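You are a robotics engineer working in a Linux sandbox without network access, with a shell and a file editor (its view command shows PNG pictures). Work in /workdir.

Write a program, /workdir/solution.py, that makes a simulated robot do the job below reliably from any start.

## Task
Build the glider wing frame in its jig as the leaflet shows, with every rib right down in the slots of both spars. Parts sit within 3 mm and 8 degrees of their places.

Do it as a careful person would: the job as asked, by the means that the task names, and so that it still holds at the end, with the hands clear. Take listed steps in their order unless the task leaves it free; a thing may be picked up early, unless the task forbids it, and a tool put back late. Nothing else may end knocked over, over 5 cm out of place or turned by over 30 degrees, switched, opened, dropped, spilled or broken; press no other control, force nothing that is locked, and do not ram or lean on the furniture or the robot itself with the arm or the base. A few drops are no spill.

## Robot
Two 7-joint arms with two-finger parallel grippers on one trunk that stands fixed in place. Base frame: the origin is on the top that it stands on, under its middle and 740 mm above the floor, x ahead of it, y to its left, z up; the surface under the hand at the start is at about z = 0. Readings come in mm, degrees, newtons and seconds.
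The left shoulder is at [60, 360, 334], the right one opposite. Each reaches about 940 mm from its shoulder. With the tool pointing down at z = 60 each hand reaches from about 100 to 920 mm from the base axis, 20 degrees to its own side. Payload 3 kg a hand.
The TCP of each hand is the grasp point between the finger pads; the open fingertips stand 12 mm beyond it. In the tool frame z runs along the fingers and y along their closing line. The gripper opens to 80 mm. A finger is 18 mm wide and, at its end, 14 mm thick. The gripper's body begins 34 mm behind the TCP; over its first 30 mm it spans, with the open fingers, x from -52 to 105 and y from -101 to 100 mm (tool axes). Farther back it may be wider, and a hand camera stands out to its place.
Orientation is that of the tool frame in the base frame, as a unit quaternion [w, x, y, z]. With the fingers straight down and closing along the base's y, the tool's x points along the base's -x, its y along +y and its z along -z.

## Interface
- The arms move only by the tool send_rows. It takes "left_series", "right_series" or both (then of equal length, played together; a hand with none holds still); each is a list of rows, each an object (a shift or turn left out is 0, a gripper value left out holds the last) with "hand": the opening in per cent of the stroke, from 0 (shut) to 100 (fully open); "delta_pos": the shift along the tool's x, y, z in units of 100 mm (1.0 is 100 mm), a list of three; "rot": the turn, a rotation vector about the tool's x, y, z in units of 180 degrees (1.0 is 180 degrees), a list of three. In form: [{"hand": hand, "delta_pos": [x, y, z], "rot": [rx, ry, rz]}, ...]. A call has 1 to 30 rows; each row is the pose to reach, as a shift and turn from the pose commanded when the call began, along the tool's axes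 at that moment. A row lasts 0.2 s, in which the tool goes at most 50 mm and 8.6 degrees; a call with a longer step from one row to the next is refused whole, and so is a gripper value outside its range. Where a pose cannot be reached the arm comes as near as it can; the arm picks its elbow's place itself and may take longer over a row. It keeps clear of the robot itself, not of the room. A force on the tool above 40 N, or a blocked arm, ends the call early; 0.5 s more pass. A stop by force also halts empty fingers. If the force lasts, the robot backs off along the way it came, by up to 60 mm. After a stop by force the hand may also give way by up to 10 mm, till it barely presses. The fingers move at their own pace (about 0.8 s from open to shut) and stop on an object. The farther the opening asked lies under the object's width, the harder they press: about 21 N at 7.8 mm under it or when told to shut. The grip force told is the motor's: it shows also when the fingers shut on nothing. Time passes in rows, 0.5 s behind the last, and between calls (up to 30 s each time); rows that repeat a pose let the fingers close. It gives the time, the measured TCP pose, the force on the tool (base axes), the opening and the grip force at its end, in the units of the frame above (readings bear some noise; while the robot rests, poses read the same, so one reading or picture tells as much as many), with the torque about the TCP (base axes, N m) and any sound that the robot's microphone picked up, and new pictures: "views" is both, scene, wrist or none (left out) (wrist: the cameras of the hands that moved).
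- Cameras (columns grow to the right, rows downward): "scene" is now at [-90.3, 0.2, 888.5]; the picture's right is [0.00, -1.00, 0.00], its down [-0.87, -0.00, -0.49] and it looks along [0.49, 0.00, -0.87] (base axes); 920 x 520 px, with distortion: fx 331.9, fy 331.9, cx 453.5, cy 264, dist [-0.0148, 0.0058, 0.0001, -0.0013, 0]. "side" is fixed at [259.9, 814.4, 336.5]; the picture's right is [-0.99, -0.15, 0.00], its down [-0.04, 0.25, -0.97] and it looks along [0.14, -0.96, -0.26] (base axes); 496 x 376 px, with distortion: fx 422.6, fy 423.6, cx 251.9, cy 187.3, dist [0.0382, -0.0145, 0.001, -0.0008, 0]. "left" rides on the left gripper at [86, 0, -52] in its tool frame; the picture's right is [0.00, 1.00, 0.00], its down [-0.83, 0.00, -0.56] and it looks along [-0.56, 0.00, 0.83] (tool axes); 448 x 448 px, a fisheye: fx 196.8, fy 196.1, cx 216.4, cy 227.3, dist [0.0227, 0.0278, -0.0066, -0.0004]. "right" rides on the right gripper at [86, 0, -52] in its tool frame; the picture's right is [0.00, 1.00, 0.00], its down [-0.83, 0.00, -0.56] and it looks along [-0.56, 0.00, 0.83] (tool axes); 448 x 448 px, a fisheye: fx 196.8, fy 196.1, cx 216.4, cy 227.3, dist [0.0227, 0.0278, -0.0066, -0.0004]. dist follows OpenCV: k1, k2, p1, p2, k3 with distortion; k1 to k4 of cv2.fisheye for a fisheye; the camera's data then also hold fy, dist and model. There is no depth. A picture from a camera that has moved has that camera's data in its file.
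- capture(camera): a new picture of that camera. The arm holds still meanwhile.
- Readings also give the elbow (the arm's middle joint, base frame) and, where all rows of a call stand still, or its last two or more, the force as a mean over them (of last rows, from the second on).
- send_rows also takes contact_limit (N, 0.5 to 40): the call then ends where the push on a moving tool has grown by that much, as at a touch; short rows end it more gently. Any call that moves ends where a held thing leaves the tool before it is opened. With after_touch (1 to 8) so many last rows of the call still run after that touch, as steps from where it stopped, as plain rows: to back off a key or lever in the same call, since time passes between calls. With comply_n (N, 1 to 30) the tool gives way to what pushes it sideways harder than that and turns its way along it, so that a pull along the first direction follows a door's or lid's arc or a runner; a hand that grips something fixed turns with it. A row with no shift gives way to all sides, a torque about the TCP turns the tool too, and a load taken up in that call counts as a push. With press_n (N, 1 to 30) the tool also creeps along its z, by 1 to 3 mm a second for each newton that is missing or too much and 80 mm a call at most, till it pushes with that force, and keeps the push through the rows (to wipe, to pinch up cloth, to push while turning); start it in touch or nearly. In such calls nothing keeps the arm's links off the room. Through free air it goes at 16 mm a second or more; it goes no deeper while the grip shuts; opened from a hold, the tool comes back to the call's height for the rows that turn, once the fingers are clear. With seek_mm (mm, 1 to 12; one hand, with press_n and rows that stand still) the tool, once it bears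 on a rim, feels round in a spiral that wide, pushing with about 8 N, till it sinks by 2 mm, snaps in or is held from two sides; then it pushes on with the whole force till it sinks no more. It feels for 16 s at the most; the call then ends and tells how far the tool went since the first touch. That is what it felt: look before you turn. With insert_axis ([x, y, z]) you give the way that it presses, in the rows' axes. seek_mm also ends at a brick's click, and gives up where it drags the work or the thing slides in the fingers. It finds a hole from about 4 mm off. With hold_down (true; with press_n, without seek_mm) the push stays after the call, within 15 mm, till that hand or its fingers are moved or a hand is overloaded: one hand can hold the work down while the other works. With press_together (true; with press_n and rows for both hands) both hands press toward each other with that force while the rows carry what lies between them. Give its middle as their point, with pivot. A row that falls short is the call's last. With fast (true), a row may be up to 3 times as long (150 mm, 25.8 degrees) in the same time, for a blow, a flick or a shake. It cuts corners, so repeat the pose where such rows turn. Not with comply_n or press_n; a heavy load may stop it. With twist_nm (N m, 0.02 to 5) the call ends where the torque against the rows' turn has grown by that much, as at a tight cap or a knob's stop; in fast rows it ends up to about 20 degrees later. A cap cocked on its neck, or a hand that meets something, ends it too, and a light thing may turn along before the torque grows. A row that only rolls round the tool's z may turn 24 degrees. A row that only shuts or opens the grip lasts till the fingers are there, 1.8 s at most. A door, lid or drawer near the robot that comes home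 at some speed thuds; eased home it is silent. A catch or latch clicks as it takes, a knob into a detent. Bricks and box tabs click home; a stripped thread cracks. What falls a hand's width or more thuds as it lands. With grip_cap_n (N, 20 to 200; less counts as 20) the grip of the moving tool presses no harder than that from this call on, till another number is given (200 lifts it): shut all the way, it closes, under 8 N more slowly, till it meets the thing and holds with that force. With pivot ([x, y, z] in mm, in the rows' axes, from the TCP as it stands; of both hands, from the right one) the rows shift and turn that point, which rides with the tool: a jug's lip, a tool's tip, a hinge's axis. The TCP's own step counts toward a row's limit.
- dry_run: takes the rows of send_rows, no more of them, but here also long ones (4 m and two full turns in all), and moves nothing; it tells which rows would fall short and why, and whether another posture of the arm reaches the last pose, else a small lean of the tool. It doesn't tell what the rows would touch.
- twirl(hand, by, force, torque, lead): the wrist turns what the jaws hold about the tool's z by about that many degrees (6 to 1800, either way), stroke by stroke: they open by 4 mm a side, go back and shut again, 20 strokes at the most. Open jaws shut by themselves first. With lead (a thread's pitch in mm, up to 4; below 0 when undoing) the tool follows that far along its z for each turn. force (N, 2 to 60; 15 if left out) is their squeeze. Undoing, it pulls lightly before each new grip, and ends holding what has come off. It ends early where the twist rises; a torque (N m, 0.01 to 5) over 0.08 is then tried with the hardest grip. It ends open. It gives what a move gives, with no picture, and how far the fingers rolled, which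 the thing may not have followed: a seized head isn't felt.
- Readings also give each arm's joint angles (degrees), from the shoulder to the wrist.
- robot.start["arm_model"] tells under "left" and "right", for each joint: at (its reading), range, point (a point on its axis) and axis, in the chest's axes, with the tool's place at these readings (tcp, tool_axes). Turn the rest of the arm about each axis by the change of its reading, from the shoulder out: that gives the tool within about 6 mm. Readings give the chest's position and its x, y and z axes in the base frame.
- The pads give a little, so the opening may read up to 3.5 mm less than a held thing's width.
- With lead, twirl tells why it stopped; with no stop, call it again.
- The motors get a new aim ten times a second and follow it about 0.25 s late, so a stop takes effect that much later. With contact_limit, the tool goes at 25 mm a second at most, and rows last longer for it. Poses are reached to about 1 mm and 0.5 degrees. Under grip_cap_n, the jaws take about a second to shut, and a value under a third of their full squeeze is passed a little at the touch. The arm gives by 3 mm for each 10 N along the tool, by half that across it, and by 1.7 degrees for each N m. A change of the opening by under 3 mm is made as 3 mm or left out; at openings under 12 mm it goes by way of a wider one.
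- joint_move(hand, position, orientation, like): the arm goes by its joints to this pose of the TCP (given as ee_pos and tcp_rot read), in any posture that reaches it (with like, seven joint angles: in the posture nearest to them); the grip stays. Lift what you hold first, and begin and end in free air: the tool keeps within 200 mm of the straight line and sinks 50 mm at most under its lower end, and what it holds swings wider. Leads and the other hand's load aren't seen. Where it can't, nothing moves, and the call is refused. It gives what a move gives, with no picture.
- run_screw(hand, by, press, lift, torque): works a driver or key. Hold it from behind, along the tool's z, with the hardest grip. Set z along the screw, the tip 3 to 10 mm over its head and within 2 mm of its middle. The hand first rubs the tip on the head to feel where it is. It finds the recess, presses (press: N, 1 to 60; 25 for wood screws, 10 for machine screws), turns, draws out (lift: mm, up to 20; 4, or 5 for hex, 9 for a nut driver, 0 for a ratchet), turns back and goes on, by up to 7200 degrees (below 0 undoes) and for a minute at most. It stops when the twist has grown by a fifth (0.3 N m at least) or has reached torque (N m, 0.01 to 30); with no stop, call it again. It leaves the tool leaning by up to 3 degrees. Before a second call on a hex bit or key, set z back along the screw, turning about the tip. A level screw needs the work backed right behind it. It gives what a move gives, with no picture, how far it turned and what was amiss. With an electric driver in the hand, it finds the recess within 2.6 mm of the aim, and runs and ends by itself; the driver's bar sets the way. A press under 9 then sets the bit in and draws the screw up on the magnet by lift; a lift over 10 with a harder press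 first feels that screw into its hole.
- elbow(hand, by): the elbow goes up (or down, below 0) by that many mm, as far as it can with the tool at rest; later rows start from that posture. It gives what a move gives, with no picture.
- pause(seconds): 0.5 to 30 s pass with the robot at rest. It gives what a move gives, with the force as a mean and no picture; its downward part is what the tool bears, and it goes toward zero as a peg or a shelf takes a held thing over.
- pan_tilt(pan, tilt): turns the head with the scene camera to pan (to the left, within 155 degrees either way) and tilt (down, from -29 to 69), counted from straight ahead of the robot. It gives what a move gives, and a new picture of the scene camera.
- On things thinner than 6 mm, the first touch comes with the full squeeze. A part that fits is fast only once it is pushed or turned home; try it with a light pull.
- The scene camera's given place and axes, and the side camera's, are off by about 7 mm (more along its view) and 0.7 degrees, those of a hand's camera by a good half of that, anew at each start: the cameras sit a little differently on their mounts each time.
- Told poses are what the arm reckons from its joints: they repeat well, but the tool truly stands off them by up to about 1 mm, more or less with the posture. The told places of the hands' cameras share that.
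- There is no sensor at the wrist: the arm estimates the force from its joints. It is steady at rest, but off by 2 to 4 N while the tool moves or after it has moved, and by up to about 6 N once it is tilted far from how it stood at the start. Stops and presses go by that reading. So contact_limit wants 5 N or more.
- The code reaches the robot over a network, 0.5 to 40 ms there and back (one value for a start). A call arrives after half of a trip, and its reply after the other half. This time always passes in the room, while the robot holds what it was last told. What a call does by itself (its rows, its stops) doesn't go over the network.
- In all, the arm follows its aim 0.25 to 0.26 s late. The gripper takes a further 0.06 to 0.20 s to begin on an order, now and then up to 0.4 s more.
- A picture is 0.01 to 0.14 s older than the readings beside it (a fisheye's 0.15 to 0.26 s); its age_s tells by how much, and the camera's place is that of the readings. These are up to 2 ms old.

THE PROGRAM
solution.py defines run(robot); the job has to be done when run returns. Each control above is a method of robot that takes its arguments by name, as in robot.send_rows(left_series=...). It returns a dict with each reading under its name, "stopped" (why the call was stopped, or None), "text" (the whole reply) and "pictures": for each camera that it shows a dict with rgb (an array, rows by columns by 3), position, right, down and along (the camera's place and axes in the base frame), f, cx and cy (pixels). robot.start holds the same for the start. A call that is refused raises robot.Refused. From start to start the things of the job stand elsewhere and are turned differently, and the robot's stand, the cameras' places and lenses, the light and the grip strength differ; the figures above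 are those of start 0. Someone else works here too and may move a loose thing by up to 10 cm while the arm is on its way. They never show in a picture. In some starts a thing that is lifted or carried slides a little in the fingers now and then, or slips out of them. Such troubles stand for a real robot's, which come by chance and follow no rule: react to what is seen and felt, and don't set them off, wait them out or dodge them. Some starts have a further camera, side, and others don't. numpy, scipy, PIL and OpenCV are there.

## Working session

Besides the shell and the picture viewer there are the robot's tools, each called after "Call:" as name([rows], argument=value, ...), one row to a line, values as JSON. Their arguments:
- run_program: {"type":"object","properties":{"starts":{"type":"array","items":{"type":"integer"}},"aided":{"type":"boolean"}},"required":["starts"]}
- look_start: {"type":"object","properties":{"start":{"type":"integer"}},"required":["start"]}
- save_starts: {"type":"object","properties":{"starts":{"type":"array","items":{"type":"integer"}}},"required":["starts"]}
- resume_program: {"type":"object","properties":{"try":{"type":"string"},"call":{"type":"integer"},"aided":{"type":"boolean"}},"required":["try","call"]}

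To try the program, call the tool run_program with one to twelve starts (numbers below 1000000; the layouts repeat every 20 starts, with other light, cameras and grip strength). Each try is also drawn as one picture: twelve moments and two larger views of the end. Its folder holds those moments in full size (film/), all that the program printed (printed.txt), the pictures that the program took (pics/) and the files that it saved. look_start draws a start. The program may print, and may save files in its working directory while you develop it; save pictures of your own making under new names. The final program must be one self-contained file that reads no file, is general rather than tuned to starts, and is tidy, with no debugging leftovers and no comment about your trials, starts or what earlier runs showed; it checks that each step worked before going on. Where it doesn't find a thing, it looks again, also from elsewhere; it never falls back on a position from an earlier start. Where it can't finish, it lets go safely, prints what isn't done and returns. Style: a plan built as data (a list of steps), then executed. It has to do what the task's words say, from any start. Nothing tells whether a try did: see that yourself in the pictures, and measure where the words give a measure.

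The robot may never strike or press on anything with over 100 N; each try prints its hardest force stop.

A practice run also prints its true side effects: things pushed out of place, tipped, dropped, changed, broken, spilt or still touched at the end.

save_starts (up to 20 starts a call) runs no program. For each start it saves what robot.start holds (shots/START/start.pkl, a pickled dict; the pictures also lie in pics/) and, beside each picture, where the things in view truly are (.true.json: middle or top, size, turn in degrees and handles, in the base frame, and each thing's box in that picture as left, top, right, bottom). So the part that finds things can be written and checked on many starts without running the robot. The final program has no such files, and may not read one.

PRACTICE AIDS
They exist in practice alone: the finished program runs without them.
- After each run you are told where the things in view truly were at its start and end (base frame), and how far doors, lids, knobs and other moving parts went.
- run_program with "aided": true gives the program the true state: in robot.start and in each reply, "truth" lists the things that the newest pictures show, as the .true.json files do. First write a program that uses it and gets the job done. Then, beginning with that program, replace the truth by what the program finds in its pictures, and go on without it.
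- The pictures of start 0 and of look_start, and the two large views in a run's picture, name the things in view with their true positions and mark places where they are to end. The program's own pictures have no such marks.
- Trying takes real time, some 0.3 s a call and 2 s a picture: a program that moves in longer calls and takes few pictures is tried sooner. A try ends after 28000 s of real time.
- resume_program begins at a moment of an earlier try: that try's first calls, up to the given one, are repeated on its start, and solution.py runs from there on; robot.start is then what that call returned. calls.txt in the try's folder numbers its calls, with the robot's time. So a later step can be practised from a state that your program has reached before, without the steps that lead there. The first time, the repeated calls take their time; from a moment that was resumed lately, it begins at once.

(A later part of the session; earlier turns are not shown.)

Call:
run_program(starts=[76,67], aided=true)

```text
start 76: the program ran to its end; ended at 2115 s after 1654 calls; force stops 0; side effects: none; picture: runs/069_start76/film.png
truly, at the start (base frame, mm): main spar middle [521.0, -55.0, 20.0], turned -90.0 degrees; rear spar middle [485.0, -55.0, 17.0], turned -90.0 degrees; wing rib middle [367.0, 290.0, 22.0], turned -90.0 degrees; wing rib middle [375.0, 245.0, 24.0], turned -90.0 degrees; wing rib middle [371.0, 200.0, 23.0], turned -90.0 degrees; wing rib middle [371.0, -310.0, 23.0], turned -90.0 degrees; wing rib middle [367.0, -355.0, 22.0], turned -90.0 degrees; wing rib middle [375.0, -400.0, 24.0], turned -90.0 degrees; carbon tube middle [449.0, -55.0, 14.0], turned -90.0 degrees; servo saddle middle [446.0, -261.0, 20.0],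 turned 1.0 degrees; leaflet middle [647.0, -55.0, 133.0], turned -90.0 degrees; balsa carton middle [500.0, 420.0, 30.0], turned 0.0 degrees; film carton middle [500.0, -530.0, 30.0], turned -180.0 degrees
truly, at the end (base frame, mm): main spar middle [255.0, -55.0, 19.0], turned -90.0 degrees; rear spar middle [317.0, -55.0, 16.0], turned -90.0 degrees; wing rib middle [287.0, -205.0, 23.0], turned -90.0 degrees; wing rib middle [295.0, -85.0, 25.0], turned -90.0 degrees; wing rib middle [291.0, -145.0, 24.0], turned -90.0 degrees; wing rib middle [291.0, 35.0, 24.0], turned -90.0 degrees; wing rib middle [287.0, 95.0, 23.0], turned -90.0 degrees; wing rib middle [295.0, -25.0, 25.0], turned -90.0 degrees; carbon tube middle [277.0, -55.0, 32.0], turned -90.0 degrees; servo saddle middle [318.0, -55.0, 29.0], turned 90.0 degrees; film carton middle [500.0, -530.0, 30.0], turned -180.0 degrees; balsa carton middle [500.0, 420.0, 30.0], turned 0.0 degrees; leaflet middle [647.0, -55.0, 133.0], turned -90.0 degrees; clip-in motor middle [524.0, 666.0, 35.0], turned -90.0 degrees
every rib right down: the white rib stands 1.7 mm high at the main spar and 5.6 mm at the rear one
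every rib right down: the white rib stands 1.8 mm high at the main spar and 5.8 mm at the rear one
every rib right down: the white rib stands 1.8 mm high at the main spar and 5.7 mm at the rear one
every rib right down: the white rib stands 2.0 mm high at the main spar and 5.7 mm at the rear one
every rib right down: the white rib stands 1.9 mm high at the main spar and 5.4 mm at the rear one
every rib right down: the white rib stands 1.9 mm high at the main spar and 5.7 mm at the rear one
every rib right down: the white rib stands 1.9 mm high at the main spar and 5.6 mm at the rear one
The wing frame is built.

start 67: the program ran to its end; ended at 1187 s after 824 calls; force stops 0; side effects: none; picture: runs/069_start67/film.png
truly, at the start (base frame, mm): main spar middle [521.0, -55.0, 20.0], turned -90.0 degrees; rear spar middle [485.0, -55.0, 17.0], turned -90.0 degrees; wing rib middle [367.0, 290.0, 22.0], turned -90.0 degrees; wing rib middle [375.0, 245.0, 24.0], turned -90.0 degrees; wing rib middle [371.0, 200.0, 23.0], turned -90.0 degrees; wing rib middle [371.0, -310.0, 23.0], turned -90.0 degrees; wing rib middle [367.0, -355.0, 22.0], turned -90.0 degrees; wing rib middle [375.0, -400.0, 24.0], turned -90.0 degrees; carbon tube middle [449.0, -55.0, 14.0], turned -90.0 degrees; servo saddle middle [548.0, -330.0, 20.0], turned 124.0 degrees; leaflet middle [639.0, -59.0, 133.0], turned -89.0 degrees; balsa carton middle [500.0, 420.0, 30.0], turned 0.0 degrees; film carton middle [500.0, -530.0, 30.0], turned 180.0 degrees
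truly, at the end (base frame, mm): main spar middle [255.0, -56.0, 19.0], turned -90.0 degrees; rear spar middle [317.0, -55.0, 16.0], turned -90.0 degrees; wing rib middle [287.0, -205.0, 23.0], turned -90.0 degrees; wing rib middle [295.0, -85.0, 25.0], turned -90.0 degrees; wing rib middle [291.0, -145.0, 24.0], turned -90.0 degrees; wing rib middle [291.0, 34.0, 24.0], turned -90.0 degrees; wing rib middle [287.0, 94.0, 23.0], turned -90.0 degrees; wing rib middle [295.0, -25.0, 25.0], turned -90.0 degrees; carbon tube middle [277.0, -56.0, 32.0], turned -90.0 degrees; servo saddle middle [317.0, -56.0, 29.0], turned 90.0 degrees; balsa carton middle [500.0, 420.0, 30.0], turned 0.0 degrees; film carton middle [500.0, -530.0, 30.0], turned 180.0 degrees; leaflet middle [639.0, -59.0, 133.0], turned -89.0 degrees; clip-in motor middle [525.0, 666.0, 35.0], turned -90.0 degrees
servo saddle astride the rear spar: the servo saddle has slipped out of the fingers
servo saddle astride the rear spar: the right hand did not arrive (stopped in row 9 (right hand): the held thing left the tool; the commanded pose is now the measured one)
servo saddle astride the rear spar: the servo saddle has slipped out of the fingers
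The wing frame is built.
```

```bash
cd /workdir && grep -E "STEP|bias|TROUBLE|press |moved|##" runs/069_start76/log.txt | cut -c1-230 | head -150
```

```text
   0.0 STEP find the jig call 0 cpu 1
   1.1 STEP draw the hands back call 1 cpu 1
   4.6 STEP find the leaflet call 3 cpu 1
   5.7 STEP feel the board's height with the left hand call 4 cpu 2
  23.4     press 342,-57 -> 0.3 | 10.2/-1 7.9/-0 4.1/-0 1.8/0 0.3/5 0.3/6 0.3/8 1.0/0 | xy [0.6  0.13]
  24.5   bias [ 0.   0.  -0.3] mount [ 85.4  -0.9 -52.2][-34.2  -0.1  90.1]
  24.5 STEP calibrate the left hand's camera call 16 cpu 2
  39.8   bias [ 0.   0.  -0.3] mount [ 87.9  -1.3 -51.7][-34.2   0.3  90.6]
  45.7 STEP feel the board's height with the right hand call 30 cpu 3
  59.3     press 345,-55 -> 0.7 | 12.2/-1 9.2/-0 6.6/0 3.5/0 0.7/0 0.7/8 2.5/-2 | xy [-0.12  0.22]
  60.4   bias [ 0.   0.  -0.7] mount [ 85.3   0.8 -51.9][-34.2   0.   90.1]
  60.4 STEP calibrate the right hand's camera call 41 cpu 3
  77.1   bias [ 0.01  2.64 -0.7 ] mount [ 83.7  -1.5 -48.8][-33.7  -1.   88.7]
  84.5 STEP calibrate the head's camera call 59 cpu 3
  85.5 STEP measure where the leaflet stands call 60 cpu 4
  86.8 STEP find the parts call 61 cpu 5
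  89.1 STEP rear spar into the jig call 62 cpu 7
 123.9     press 317,-56 -> 0.4 | 10.9/0 8.1/-1 4.4/-2 1.9/-0 0.5/4 0.4/11 0.4/13 0.4/-1 | xy [-0.15  0.5 ]
 131.9 STEP main spar into the jig call 89 cpu 11
 166.5     press 255,-56 -> 4.0 | 11.3/0 8.3/-1 5.0/1 4.1/7 4.0/12 4.2/1 | xy [-0.13  0.35]
 178.8     press 255,-54 -> 0.0 | 11.1/-1 8.7/-0 6.9/1 3.7/0 1.6/1 0.0/6 0.0/11 0.4/-1 | xy [-0.09 -0.95]
 188.0 STEP right orange rib into both spars call 128 cpu 16
 226.7     press 270,-97 -> -0.3 | 11.4/0 8.6/-0 5.5/-0 2.5/0 -0.1/4 -0.2/6 -0.3/10 -0.1/1 | xy [ 0.34 -0.21]
 239.3     press 256,-85 -> 5.9 | 19.5/-0 17.5/2 14.9/4 11.8/4 9.6/4 5.9/5 6.0/2 | xy [0.33 0.1 ]
 251.9     press 319,-80 -> 2.9 | 12.2/-0 9.6/1 5.8/-0 3.5/0 2.9/1 4.4/-0 | xy [ 0.57 -0.06]
 264.5     press 252,-79 -> -0.2 | 6.2/0 3.8/2 0.9/3 0.1/9 -0.0/16 -0.2/21 1.3/-1 | xy [0.27 0.24]
 276.2     press 319,-80 -> 0.1 | 3.2/1 0.3/2 0.2/8 0.1/16 0.1/21 1.9/0 | xy [-0.43 -0.16]
 278.0 STEP left orange rib into both spars call 198 cpu 20
 318.9     press 270,-13 -> -1.0 | 10.8/1 7.8/-0 5.0/-0 2.3/-0 -0.8/2 -1.0/7 -1.0/9 -0.1/-1 | xy [0.38 0.03]
 333.2     press 257,-26 -> 9.9 | 20.2/1 17.6/4 15.3/4 13.6/6 10.4/7 9.9/14 9.9/23 10.2/1 | xy [0.13 0.06]
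 339.1     press 257,-26 -> 9.8 | 10.0/8 10.0/13 9.9/21 9.8/26 10.2/-0 | xy [0.3 0.1]
 346.2     press 257,-28 -> 10.0 | 10.2/4 10.1/12 10.0/20 10.0/22 10.0/25 11.2/-1 | xy [0.31 0.76]
 353.2     press 257,-29 -> 9.8 | 10.1/2 9.9/11 9.8/19 9.8/21 9.8/24 10.1/-0 | xy [0.31 1.16]
 359.2     press 257,-31 -> 9.7 | 10.0/2 9.8/12 9.7/20 9.7/22 10.2/-0 | xy [0.51 0.86]
 364.6     press 257,-23 -> 9.9 | 9.9/10 9.9/15 9.9/23 10.8/-2 | xy [ 0.49 -1.84]
 369.1     press 257,-22 -> 4.2 | 9.2/2 6.7/5 4.2/1 5.2/-2 | xy [0.49 0.26]
 380.8    !! moved main spar [255.0, -55.0, 19.0] -90.0 -> [256.0, -55.0, 19.0] -90.0 9
 381.7     press 319,-20 -> 1.8 | 12.6/0 9.1/0 6.6/1 5.3/6 1.8/7 4.1/-1 | xy [ 0.2  -0.63]
 393.0     press 252,-19 -> 2.5 | 5.6/-2 3.5/1 3.2/7 2.8/16 2.5/20 4.6/-1 | xy [0.4  0.27]
 406.0     press 319,-20 -> -0.4 | 1.9/-1 -0.1/2 -0.3/10 -0.4/18 -0.4/19 -0.4/22 1.3/-3 | xy [0.2  0.07]
 419.0     press 252,-19 -> -0.4 | 2.5/1 -0.0/0 -0.2/10 -0.3/19 -0.3/24 -0.4/29 1.5/0 | xy [-0.1   0.17]
 431.1     press 319,-20 -> -0.4 | 0.1/1 -0.3/9 -0.4/14 -0.4/22 -0.4/29 1.4/-1 | xy [-0.2   0.67]
 432.9 STEP right white rib into both spars call 329 cpu 25
 472.5     press 270,-157 -> -1.0 | 11.1/0 8.7/0 5.4/-0 2.7/-1 -0.3/-0 -0.9/5 -1.0/9 0.1/-1 | xy [ 0.48 -0.51]
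 486.5     press 256,-144 -> 5.8 | 18.2/3 17.3/4 15.5/8 13.4/11 10.4/12 9.0/11 5.8/11 6.3/0 | xy [-0.01 -0.06]
 499.1     press 319,-140 -> 3.2 | 12.6/0 9.8/1 7.4/1 5.7/4 3.2/5 5.2/-0 | xy [ 1.55 -0.06]
 511.7     press 252,-139 -> 2.8 | 6.5/-1 4.0/1 3.8/6 3.5/14 2.9/18 2.8/21 4.9/0 | xy [-0.05 -0.16]
 524.6     press 319,-140 -> 0.5 | 3.5/-0 2.0/5 1.8/9 1.7/16 1.3/19 0.5/21 2.7/-1 | xy [-0.35 -0.36]
 537.6     press 252,-139 -> -0.0 | 2.8/0 0.6/2 0.2/10 0.3/15 0.2/22 -0.0/29 1.7/0 | xy [-0.05  0.04]
 552.5     press 319,-140 -> 0.1 | 0.7/-1 0.3/7 0.2/12 0.2/19 0.1/25 0.1/27 0.1/30 1.9/-1 | xy [ 0.45 -0.26]
 554.4 STEP left white rib into both spars call 423 cpu 29
 592.5     press 271,47 -> 0.3 | 11.1/1 8.4/0 5.6/0 3.0/1 0.5/0 0.3/8 1.0/0 | xy [ 0.31 -0.37]
 608.1     press 259,36 -> 10.6 | 19.7/2 17.9/5 16.1/9 13.2/10 10.8/12 10.7/19 10.6/22 10.6/24 10.8/2 | xy [-0.13 -0.1 ]
 614.0     press 259,36 -> 10.5 | 10.7/7 10.5/15 10.5/20 10.5/24 10.7/-0 | xy [0.4 0.3]
 619.9     press 259,33 -> 10.6 | 10.8/3 10.7/10 10.7/18 10.6/24 11.0/0 | xy [0.21 1.5 ]
 624.7     press 259,38 -> 5.2 | 10.5/8 10.4/12 5.2/7 5.3/-2 | xy [0.09 0.2 ]
 637.3     press 319,40 -> 2.8 | 12.2/1 9.0/-1 6.6/1 4.6/2 2.8/3 4.5/-1 | xy [ 0.61 -0.33]
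 651.2     press 252,41 -> -0.5 | 6.4/-1 3.5/-0 1.2/3 0.7/7 0.7/16 -0.4/19 -0.5/21 1.7/-1 | xy [ 0.71 -0.33]
 664.2     press 319,40 -> -0.5 | 2.9/0 -0.1/-0 -0.3/5 -0.4/13 -0.5/16 -0.5/21 1.7/-0 | xy [0.11 0.67]
 666.0 STEP right blue rib into both spars call 515 cpu 33
 705.8     press 269,-217 -> -0.0 | 11.2/-0 8.3/-0 4.9/-0 2.2/-0 0.2/2 0.1/6 -0.0/8 0.1/12 0.3/1 | xy [ 0.29 -0.41]
 719.8     press 256,-205 -> 5.7 | 19.5/0 17.4/2 15.7/6 14.0/8 11.2/8 8.4/7 5.7/7 5.9/-1 | xy [0.18 0.04]
 730.8     press 318,-200 -> 3.1 | 11.9/1 10.0/3 6.2/2 3.1/2 5.1/-0 | xy [ 0.43 -0.26]
 743.4     press 251,-199 -> 0.4 | 5.5/-1 4.2/1 3.1/6 1.5/9 0.4/13 0.4/20 2.6/0 | xy [-0.27 -0.57]
 756.8     press 318,-200 -> 0.0 | 3.2/1 0.4/2 0.3/7 0.1/13 0.0/19 0.0/22 2.2/-0 | xy [ 0.03 -0.06]
 758.6 STEP left blue rib into both spars call 587 cpu 38
 796.3     press 271,107 -> 0.7 | 11.8/0 9.1/0 5.8/-0 3.0/0 0.8/4 0.7/9 0.9/1 | xy [0.18 0.03]
 811.0    !! moved wing rib [287.0, -205.0, 22.0] -90.0 -> [286.0, -205.0, 25.0] -90.0 3
 811.0    !! moved wing rib [295.0, -85.0, 24.0] -90.0 -> [294.0, -85.0, 28.0] -90.0 3
 811.0    !! moved wing rib [292.0, -145.0, 24.0] -90.0 -> [290.0, -145.0, 26.0] -90.0 3
 811.0    !! moved wing rib [295.0, -24.0, 24.0] -90.0 -> [295.0, -25.0, 27.0] -90.0 2
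 811.0     press 257,96 -> 14.0 | 19.7/0 18.0/4 16.9/9 15.6/12 14.8/16 14.3/21 14.0/23 14.8/1 | xy [0.32 0.65]
 812.7    !! moved main spar [255.0, -55.0, 19.0] -90.0 -> [255.0, -55.0, 31.0] -90.0 6
 812.7    !! moved wing rib [294.0, -85.0, 28.0] -90.0 -> [295.0, -85.0, 34.0] -90.0 4
 812.7    !! moved wing rib [290.0, -145.0, 26.0] -90.0 -> [291.0, -145.0, 29.0] -90.0 4
 812.7    !! moved wing rib [291.0, 35.0, 23.0] -90.0 -> [291.0, 35.0, 41.0] -90.0 5
 812.7    !! moved wing rib [295.0, -25.0, 27.0] -90.0 -> [295.0, -25.0, 38.0] -90.0 4
 813.6    !! moved main spar [255.0, -55.0, 31.0] -90.0 -> [259.0, -44.0, 44.0] -91.0 9
 813.6    !! moved rear spar [317.0, -55.0, 16.0] -90.0 -> [318.0, -54.0, 18.0] -90.0 8
 813.6    !! moved wing rib [286.0, -205.0, 25.0] -90.0 -> [288.0, -200.0, 30.0] -100.0 6
 813.6    !! moved wing rib [295.0, -85.0, 34.0] -90.0 -> [299.0, -80.0, 41.0] -98.0 9
 813.6    !! moved wing rib [291.0, -145.0, 29.0] -90.0 -> [293.0, -140.0, 35.0] -100.0 8
 813.6    !! moved wing rib [291.0, 35.0, 41.0] -90.0 -> [297.0, 44.0, 53.0] -91.0 7
 813.6    !! moved wing rib [295.0, -25.0, 38.0] -90.0 -> [300.0, -16.0, 49.0] -91.0 7
 815.0    !! moved main spar [259.0, -44.0, 44.0] -91.0 -> [259.0, -45.0, 32.0] -91.0 3
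 815.0    !! moved wing rib [299.0, -80.0, 41.0] -98.0 -> [298.0, -80.0, 38.0] -97.0 3
 815.0    !! moved wing rib [293.0, -140.0, 35.0] -100.0 -> [293.0, -140.0, 33.0] -99.0 2
 815.0    !! moved wing rib [297.0, 44.0, 53.0] -91.0 -> [297.0, 44.0, 39.0] -91.0 2
 815.0    !! moved wing rib [300.0, -16.0, 49.0] -91.0 -> [299.0, -16.0, 40.0] -91.0 3
 815.9    !! moved main spar [259.0, -45.0, 32.0] -91.0 -> [259.0, -45.0, 29.0] -91.0 1
 817.7    !! moved wing rib [297.0, 44.0, 39.0] -91.0 -> [299.0, 44.0, 37.0] -91.0 7
 818.6    !! moved main spar [259.0, -45.0, 29.0] -91.0 -> [260.0, -44.0, 32.0] -92.0 3
 818.6    !! moved rear spar [318.0, -54.0, 18.0] -90.0 -> [317.0, -54.0, 24.0] -90.0 6
 818.6    !! moved wing rib [288.0, -200.0, 30.0] -100.0 -> [287.0, -199.0, 41.0] -99.0 3
 818.6    !! moved wing rib [298.0, -80.0, 38.0] -97.0 -> [297.0, -76.0, 46.0] -94.0 9
 818.6    !! moved wing rib [293.0, -140.0, 33.0] -99.0 -> [292.0, -140.0, 43.0] -99.0 5
 818.6    !! moved wing rib [299.0, -16.0, 40.0] -91.0 -> [299.0, -15.0, 43.0] -92.0 9
 819.6    !! moved main spar [260.0, -44.0, 32.0] -92.0 -> [260.0, -44.0, 36.0] -92.0 5
 819.6    !! moved rear spar [317.0, -54.0, 24.0] -90.0 -> [317.0, -54.0, 29.0] -90.0 5
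 819.6    !! moved wing rib [287.0, -199.0, 41.0] -99.0 -> [286.0, -198.0, 50.0] -99.0 4
 819.6    !! moved wing rib [297.0, -76.0, 46.0] -94.0 -> [296.0, -75.0, 51.0] -93.0 10
 819.6    !! moved wing rib [292.0, -140.0, 43.0] -99.0 -> [291.0, -139.0, 50.0] -99.0 7
 819.6    !! moved wing rib [299.0, 44.0, 37.0] -91.0 -> [297.0, 46.0, 40.0] -92.0 11
 819.6    !! moved wing rib [299.0, -15.0, 43.0] -92.0 -> [299.0, -14.0, 46.0] -92.0 11
 821.4    !! moved main spar [260.0, -44.0, 36.0] -92.0 -> [264.0, -44.0, 41.0] -90.0 8
 821.4    !! moved rear spar [317.0, -54.0, 29.0] -90.0 -> [317.0, -55.0, 16.0] -90.0 0
 821.4    !! moved wing rib [286.0, -198.0, 50.0] -99.0 -> [296.0, -196.0, 58.0] -95.0 10
 821.4    !! moved wing rib [296.0, -75.0, 51.0] -93.0 -> [304.0, -73.0, 49.0] -89.0 6
 821.4    !! moved wing rib [291.0, -139.0, 50.0] -99.0 -> [299.0, -138.0, 54.0] -97.0 8
 821.4    !! moved wing rib [297.0, 46.0, 40.0] -92.0 -> [300.0, 46.0, 37.0] -90.0 7
 821.4    !! moved wing rib [299.0, -14.0, 46.0] -92.0 -> [304.0, -14.0, 44.0] -90.0 7
 822.3    !! moved main spar [264.0, -44.0, 41.0] -90.0 -> [264.0, -43.0, 48.0] -90.0 11
 822.3    !! moved wing rib [296.0, -196.0, 58.0] -95.0 -> [296.0, -194.0, 72.0] -95.0 13
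 822.3    !! moved wing rib [304.0, -73.0, 49.0] -89.0 -> [304.0, -71.0, 57.0] -89.0 9
 822.3    !! moved wing rib [299.0, -138.0, 54.0] -97.0 -> [299.0, -136.0, 65.0] -97.0 11
 822.3    !! moved wing rib [304.0, -14.0, 44.0] -90.0 -> [304.0, -12.0, 48.0] -90.0 10
 825.3    !! moved main spar [264.0, -43.0, 48.0] -90.0 -> [265.0, -44.0, 43.0] -90.0 9
 825.3    !! moved wing rib [296.0, -194.0, 72.0] -95.0 -> [297.0, -195.0, 62.0] -95.0 11
 825.3    !! moved wing rib [304.0, -71.0, 57.0] -89.0 -> [305.0, -72.0, 51.0] -89.0 7
 825.3    !! moved wing rib [299.0, -136.0, 65.0] -97.0 -> [300.0, -137.0, 57.0] -97.0 9
 825.3    !! moved wing rib [304.0, -12.0, 48.0] -90.0 -> [304.0, -13.0, 45.0] -90.0 8
 825.3     press 272,107 -> -0.4 | 10.6/-1 8.2/-2 6.7/2 5.5/4 4.3/6 4.3/7 2.7/4 0.6/5 0.2/8 -0.4/9 0.9/-3 | xy [1.7  0.71]
 826.2    !! moved main spar [265.0, -44.0, 43.0] -90.0 -> [266.0, -44.0, 40.0] -90.0 5
 826.2    !! moved wing rib [297.0, -195.0, 62.0] -95.0 -> [299.0, -196.0, 38.0] -94.0 5
 826.2    !! moved wing rib [305.0, -72.0, 51.0] -89.0 -> [306.0, -73.0, 44.0] -88.0 3
 826.2    !! moved wing rib [300.0, -137.0, 57.0] -97.0 -> [302.0, -138.0, 41.0] -97.0 4
 826.2    !! moved wing rib [300.0, 46.0, 37.0] -90.0 -> [301.0, 47.0, 48.0] -89.0 2
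 826.2    !! moved wing rib [304.0, -13.0, 45.0] -90.0 -> [305.0, -13.0, 47.0] -89.0 1
 827.5    !! moved main spar [266.0, -44.0, 40.0] -90.0 -> [261.0, -45.0, 30.0] -88.0 6
 827.5    !! moved wing rib [299.0, -196.0, 38.0] -94.0 -> [297.0, -196.0, 35.0] -93.0 6
 827.5    !! moved wing rib [306.0, -73.0, 44.0] -88.0 -> [300.0, -73.0, 41.0] -87.0 8
 827.5    !! moved wing rib [302.0, -138.0, 41.0] -97.0 -> [298.0, -138.0, 37.0] -95.0 7
 827.5    !! moved wing rib [301.0, 47.0, 48.0] -89.0 -> [292.0, 46.0, 43.0] -88.0 12
 827.5    !! moved wing rib [305.0, -13.0, 47.0] -89.0 -> [297.0, -13.0, 43.0] -88.0 11
 829.6    !! moved main spar [261.0, -45.0, 30.0] -88.0 -> [260.0, -57.0, 30.0] -88.0 4
 829.6    !! moved wing rib [297.0, -196.0, 35.0] -93.0 -> [297.0, -206.0, 34.0] -89.0 4
 829.6    !! moved wing rib [300.0, -73.0, 41.0] -87.0 -> [300.0, -84.0, 40.0] -87.0 6
 829.6    !! moved wing rib [298.0, -138.0, 37.0] -95.0 -> [299.0, -150.0, 36.0] -95.0 5
 829.6    !! moved wing rib [292.0, 46.0, 43.0] -88.0 -> [292.0, 35.0, 42.0] -88.0 10
 829.6    !! moved wing rib [297.0, -13.0, 43.0] -88.0 -> [298.0, -25.0, 42.0] -88.0 9
 831.9    !! moved wing rib [297.0, -206.0, 34.0] -89.0 -> [294.0, -206.0, 37.0] -90.0 7
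 831.9    !! moved wing rib [299.0, -150.0, 36.0] -95.0 -> [295.0, -150.0, 39.0] -96.0 8
 831.9    !! moved wing rib [292.0, 35.0, 42.0] -88.0 -> [290.0, 35.0, 40.0] -88.0 13
 831.9    !! moved wing rib [298.0, -25.0, 42.0] -88.0 -> [295.0, -25.0, 42.0] -88.0 12
 832.8    !! moved main spar [260.0, -57.0, 30.0] -88.0 -> [256.0, -56.0, 30.0] -90.0 8
 832.8    !! moved wing rib [294.0, -206.0, 37.0] -90.0 -> [286.0, -206.0, 40.0] -91.0 8
 832.8    !! moved wing rib [300.0, -84.0, 40.0] -87.0 -> [294.0, -85.0, 43.0] -89.0 10
 832.8    !! moved wing rib [295.0, -150.0, 39.0] -96.0 -> [290.0, -150.0, 41.0] -97.0 9
 833.8    !! moved main spar [256.0, -56.0, 30.0] -90.0 -> [254.0, -57.0, 25.0] -90.0 4
 833.8    !! moved wing rib [286.0, -206.0, 40.0] -91.0 -> [285.0, -208.0, 34.0] -91.0 4
```

```bash
cd /workdir && grep -n "STEP left blue" runs/069_start76/log.txt; awk '/STEP left blue/{f=1} f' runs/069_start76/log.txt | grep -vE "moved" | cut -c1-250 | head -90
```

```text
213: 758.6 STEP left blue rib into both spars call 587 cpu 38
 758.6 STEP left blue rib into both spars call 587 cpu 38
 770.2     refine blue rib v [39] [ 336.4 -354.1    9. ][-0.  -0.   1.5] step [-0.13 -0.03  0.13 -0.01 -0.    0.16] share 0.84
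 770.2     refine blue rib v [39] [ 391.7 -350.9   11.8][   0.    -0.  -177.5] step [ 0.38 -0.17 -0.06  0.01 -0.    0.46] share 0.34
 770.2     refine blue rib v [39] [ 336.4 -354.1    8.9][-0.  -0.   1.5] step [-0.17  0.26  0.64 -0.02 -0.01  0.08] share 0.85
 770.2     refine blue rib v [39] [ 399.7 -354.8    2.1][   0.     0.  -177.3] step [ 0.06 -0.2  -0.22  0.02  0.    0.19] share 0.36
 770.2     refine blue rib v [39] [ 394.8 -349.5    6.8][   0.     0.  -169.2] step [ 0.11 -0.38 -0.23  0.04  0.    0.81] share 0.39
 770.2     refine blue rib v [39] [ 336.4 -354.1    8.9][-0.  -0.   1.5] step [-0.14  0.25  0.24 -0.04 -0.01 -0.1 ] share 0.85
 770.2     refine blue rib v [39] [ 336.4 -354.1    9. ][-0.  -0.   1.5] step [ 0.07 -0.07 -0.18 -0.02 -0.    0.03] share 0.86
 770.2     refine blue rib v [39] [ 397.5 -352.5    6.6][   0.     0.  -177.2] step [ 0.18 -0.07 -0.25  0.02  0.01 -0.13] share 0.35
 770.2     refine blue rib v [39] [ 397.4 -348.1   10.1][   0.    -0.  -169.9] step [-0.46  0.22  0.17  0.01 -0.    0.06] share 0.36
 770.2     refine blue rib v [39] [ 336.4 -354.2    8.9][-0.  -0.   1.5] step [-0.98  0.88  0.71 -0.03 -0.01 -1.45] share 0.86
 770.2     grasp ('[ 339.9 -354.    39. ][ 0.  14.   1.5]', 20)
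 775.9     refine blue rib v [40] [ 336.4 -351.8    9. ][-0.1 -0.   1.3] step [ 0.01  0.28  0.   -0.05  0.   -0.15] share 0.85
 775.9     grasp ('[ 339.9 -351.7   39. ][-0.  14.   1.3]', 20)
 782.8   took blue rib gap 5.4 slip [ 0.07  0.   -0.22  0.   -0.01  0.  ] call 601
 796.3     press 271,107 -> 0.7 | 11.8/0 9.1/0 5.8/-0 3.0/0 0.8/4 0.7/9 0.9/1 | xy [0.18 0.03]
 797.4   level [ 3.4  0.  30.9][-0. 14. -0.]
 799.6     refine blue rib v [41] [254.1 107.4  36.9][-0.1 -5.9 -0.4] step [ 0.    0.22 -0.04 -0.12  0.01 -0.06] share 0.29
 799.6     refine frame v [41] [255.1 -53.6   8.9][ 0.   0.  -0.2] step [ 0.31  1.29 -0.13 -0.   -0.    0.01] share 0.40
 799.6   home [257.3 108.2  40.1][ 0.1  8.  -0.1] gap 5.4 call 615
 801.7     refine blue rib v [42] [254.7  94.7  37. ][-0.1 -5.9 -0.1] step [ 0.    0.06 -0.03 -0.07  0.01  0.01] share 0.24
 801.7     refine frame v [42] [255.2 -53.2   8.8][ 0.   0.  -0.2] step [ 0.42  1.61 -0.19 -0.    0.   -0.03] share 0.42
 801.7   home [257.5  96.4  40.1][ 0.2  8.  -0.1] gap 5.4 call 617
 811.0     press 257,96 -> 14.0 | 19.7/0 18.0/4 16.9/9 15.6/12 14.8/16 14.3/21 14.0/23 14.8/1 | xy [0.32 0.65]
 825.3     press 272,107 -> -0.4 | 10.6/-1 8.2/-2 6.7/2 5.5/4 4.3/6 4.3/7 2.7/4 0.6/5 0.2/8 -0.4/9 0.9/-3 | xy [1.7  0.71]
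 826.2   level [ 5.  -0.4 30.5][ 0.2 14.   0.1]
 828.5     refine blue rib v [43] [255.4 107.3  37.5][-0.1 -5.9 -0.2] step [ 0.06  0.14 -0.03 -0.12  0.01 -0.  ] share 0.34
 828.5     refine frame v [43] [254.7 -55.    9. ][ 0.   0.  -0.1] step [-0.12 -0.14 -0.01 -0.    0.    0.06] share 0.23
 828.5   home [256.9 106.4  39.9][0.3 8.  0. ] gap 5.4 call 643
 830.6     refine blue rib v [44] [255.3  95.5  37.3][-0.  -5.8 -0.2] step [-0.    0.03 -0.04 -0.05  0.01  0.02] share 0.28
 830.6     refine frame v [44] [255.4 -54.3   9.1][ 0.   0.  -0.2] step [ 0.57  0.52  0.14 -0.   -0.   -0.04] share 0.30
 830.6   home [257.9  95.   40.1][ 0.4  8.  -0.1] gap 5.4 call 645
 841.8     press 256,95 -> 10.3 | 23.4/3 17.7/-2 15.5/-2 15.2/5 12.9/8 11.5/9 10.3/14 10.3/21 10.3/22 10.6/-3 | xy [0.46 0.31]
 847.7     press 257,95 -> 10.2 | 10.4/7 10.3/11 10.3/18 10.2/23 10.6/0 | xy [0.2 0.5]
 855.0     press 257,93 -> 10.3 | 10.6/2 10.4/10 10.4/17 10.3/22 10.3/23 10.8/-1 | xy [0.11 2.12]
 861.3     press 257,91 -> 10.4 | 10.7/4 10.5/11 10.4/18 10.4/22 10.8/1 | xy [0.21 2.52]
 868.5     press 257,90 -> 10.3 | 10.7/3 10.5/9 10.4/17 10.3/22 10.3/23 10.7/-0 | xy [0.01 2.22]
 875.8     press 257,89 -> 10.3 | 10.6/3 10.5/9 10.4/16 10.3/21 10.3/24 10.7/0 | xy [0.22 3.22]
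 882.1     press 257,88 -> 10.5 | 10.9/2 10.6/10 10.5/18 10.5/22 10.8/2 | xy [0.12 3.32]
 888.4     press 257,98 -> 9.9 | 10.1/9 10.0/15 10.0/21 9.9/23 10.3/0 | xy [ 0.39 -1.38]
 895.2     press 257,99 -> 9.5 | 10.0/9 9.9/16 9.9/20 9.8/22 9.5/24 9.9/-1 | xy [-0.01 -1.38]
 902.1     press 257,100 -> 9.3 | 9.6/8 9.5/16 9.4/20 9.4/21 9.3/23 8.4/-7 | xy [ 0.19 -1.18]
 908.2     press 257,93 -> 6.0 | 10.5/1 7.7/2 6.2/1 6.0/5 6.2/1 | xy [0.31 3.72]
 919.4     press 319,100 -> 3.0 | 11.8/-0 9.1/1 5.8/0 3.0/2 5.2/-1 | xy [0.03 0.07]
 933.5     press 252,101 -> -0.1 | 6.4/1 5.4/7 3.9/9 1.8/10 -0.0/14 -0.1/19 -0.1/23 1.4/-1 | xy [0.03 0.37]
 948.3     press 319,100 -> -0.8 | 2.2/0 0.4/-0 -0.6/4 -0.7/11 -0.7/15 -0.8/19 -0.8/22 1.5/0 | xy [0.53 0.47]
 950.3 STEP every rib right down call 754 cpu 43
 972.7     press 251,-199 -> 0.1 | 4.1/1 2.6/2 0.6/4 0.2/11 0.2/17 0.1/18 0.1/21 1.5/1 | xy [ 0.43 -0.37]
 986.6     press 318,-200 -> -0.1 | 4.5/0 1.9/1 0.4/6 0.2/10 0.0/17 0.0/20 -0.1/21 2.1/0 | xy [ 0.03 -0.56]
 999.7     press 252,-139 -> 2.3 | 4.5/-0 2.7/3 2.5/9 2.4/16 2.3/18 2.3/20 4.0/-1 | xy [ 0.45 -0.26]
1009.5     press 319,-140 -> 5.9 | 6.3/4 6.1/11 5.9/19 5.9/20 7.1/0 | xy [ 0.35 -0.36]
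1022.1     press 252,-139 -> 1.9 | 2.5/1 2.4/7 2.2/15 2.1/21 2.0/26 1.9/30 3.4/-0 | xy [ 0.95 -0.06]
1036.0     press 319,-140 -> 5.8 | 6.3/2 6.1/8 5.9/15 5.8/22 5.8/26 5.8/28 5.8/30 7.2/1 | xy [ 0.05 -0.06]
1048.6     press 252,-139 -> 1.7 | 2.6/2 2.4/10 2.2/18 2.2/22 1.7/30 1.9/32 3.3/1 | xy [ 2.25 -0.16]
1062.5     press 319,-140 -> 5.6 | 6.4/1 6.1/7 5.9/14 5.8/20 5.7/27 5.6/31 5.6/34 7.3/-0 | xy [0.35 0.04]
1064.2 TROUBLE the white rib stands 1.7 mm high at the main spar and 5.6 mm at the rear one
1069.8   stock carbon tube [(446.0, -58.0, -90), (470.0, 347.0, -3), (434.0, -268.0, 82)]
1069.8   stock servo saddle [(437.0, -259.0, -6), (755.0, -340.0, -88), (329.0, 209.0, -10), (392.0, 230.0, -18)]
1069.8 STEP every rib right down call 846 cpu 44
1089.6     press 251,-199 -> 0.3 | 4.9/0 2.0/2 0.6/5 0.3/12 0.4/18 0.3/19 0.3/22 2.3/-0 | xy [ 0.23 -0.27]
1103.5     press 318,-200 -> 0.1 | 3.3/0 1.5/1 0.4/4 0.3/10 0.2/16 0.1/20 0.1/21 1.5/0 | xy [ 0.13 -0.46]
1116.6     press 252,-139 -> 2.0 | 4.2/0 2.5/2 2.3/9 2.2/16 2.1/19 2.0/21 3.2/-1 | xy [ 0.85 -0.16]
1129.4     press 319,-140 -> 5.6 | 6.1/4 5.9/11 5.8/17 5.7/18 5.7/20 5.6/25 7.2/-1 | xy [ 0.35 -0.36]
1143.3     press 252,-139 -> 1.8 | 2.8/1 2.6/7 2.4/14 2.3/21 1.9/25 1.9/27 1.8/32 3.3/-0 | xy [ 0.15 -0.56]
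1157.2     press 319,-140 -> 5.8 | 6.4/2 6.2/8 6.0/13 5.9/20 5.9/26 5.8/27 5.8/30 7.5/0 | xy [ 0.05 -0.16]
1169.8     press 252,-139 -> 1.8 | 2.3/3 2.1/9 2.0/16 1.9/20 1.8/27 2.1/32 3.1/-0 | xy [ 0.15 -0.36]
1183.9     press 319,-140 -> 5.8 | 6.7/-0 6.2/6 6.1/13 6.0/19 5.9/25 5.8/31 5.8/32 7.3/-1 | xy [ 0.15 -0.66]
1185.5 TROUBLE the white rib stands 1.8 mm high at the main spar and 5.8 mm at the rear one
1193.6   stock carbon tube [(449.0, -58.0, -90), (434.0, -253.0, 86), (320.0, -409.0, -84), (404.0, -436.0, 78)]
1193.6   stock servo saddle [(440.0, -262.0, 3), (758.0, -448.0, 87), (488.0, 29.0, 53), (770.0, -334.0, 3)]
1193.6 STEP every rib right down call 942 cpu 46
1214.4     press 251,-199 -> 0.2 | 4.7/1 1.9/1 0.6/4 0.4/12 0.3/18 0.2/19 0.2/21 1.8/1 | xy [-0.27 -0.47]
1228.3     press 318,-200 -> 0.0 | 4.2/0 1.1/2 0.4/6 0.2/12 0.1/17 0.0/20 0.0/24 1.5/1 | xy [ 0.03 -0.56]
1239.9     press 252,-139 -> 2.1 | 3.8/1 2.4/5 2.3/12 2.2/16 2.1/22 4.5/0 | xy [ 0.05 -0.66]
1251.2     press 319,-140 -> 5.7 | 6.5/2 6.2/10 6.1/16 6.0/20 5.7/21 7.1/-0 | xy [ 0.05 -0.16]
1263.8     press 252,-139 -> 1.9 | 2.7/0 2.6/7 2.4/13 2.3/18 2.2/24 1.9/29 3.6/-0 | xy [ 0.85 -0.26]
1276.4     press 319,-140 -> 5.6 | 6.6/2 6.3/9 6.2/16 6.1/22 5.7/27 5.6/31 7.4/1 | xy [ 0.25 -0.06]
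1289.0     press 252,-139 -> 1.8 | 2.6/2 2.5/8 2.3/15 2.2/22 1.8/28 1.8/34 3.3/-1 | xy [0.05 0.14]
1302.9     press 319,-140 -> 5.7 | 6.5/2 6.2/8 6.1/14 5.9/20 5.8/27 5.8/32 5.7/33 7.1/-0 | xy [ 0.15 -0.06]
1304.6 TROUBLE the white rib stands 1.8 mm high at the main spar and 5.7 mm at the rear one
1314.0   stock carbon tube [(446.0, -55.0, -90), (470.0, 344.0, -4), (434.0, -253.0, 86), (395.0, -457.0, 78)]
1314.0   stock servo saddle [(440.0, -259.0, -6), (758.0, -448.0, 87), (761.0, -346.0, -88), (488.0, 29.0, 53)]
1314.0 STEP every rib right down call 1034 cpu 48
1333.2     press 251,-199 -> -0.3 | 4.0/0 1.7/1 0.6/4 0.5/10 0.4/16 -0.2/18 -0.3/20 1.3/0 | xy [0.33 0.43]
1347.1     press 318,-200 -> -0.1 | 4.4/0 1.7/1 0.4/5 0.0/11 -0.1/15 0.0/18 0.0/22 1.4/0 | xy [ 0.23 -0.46]
1358.7     press 252,-139 -> 2.0 | 4.3/-0 2.4/2 2.2/9 2.1/15 2.0/20 3.7/-1 | xy [-0.15 -0.26]
1370.0     press 319,-140 -> 6.0 | 6.5/4 6.3/11 6.1/17 6.1/19 6.0/21 7.6/-1 | xy [ 0.25 -0.06]
1382.3     press 252,-139 -> 1.9 | 2.5/0 2.2/8 2.1/15 2.0/22 1.9/26 1.9/28 4.5/-0 | xy [0.15 0.04]
1396.3     press 319,-140 -> 5.6 | 7.1/-0 6.1/4 5.9/11 5.8/17 5.6/24 5.6/27 5.6/30 7.1/-1 | xy [ 0.35 -0.36]
1410.4     press 252,-139 -> 2.0 | 2.6/0 2.4/8 2.3/13 2.2/21 2.1/28 2.0/31 2.0/33 4.5/-0 | xy [ 0.05 -0.26]
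```

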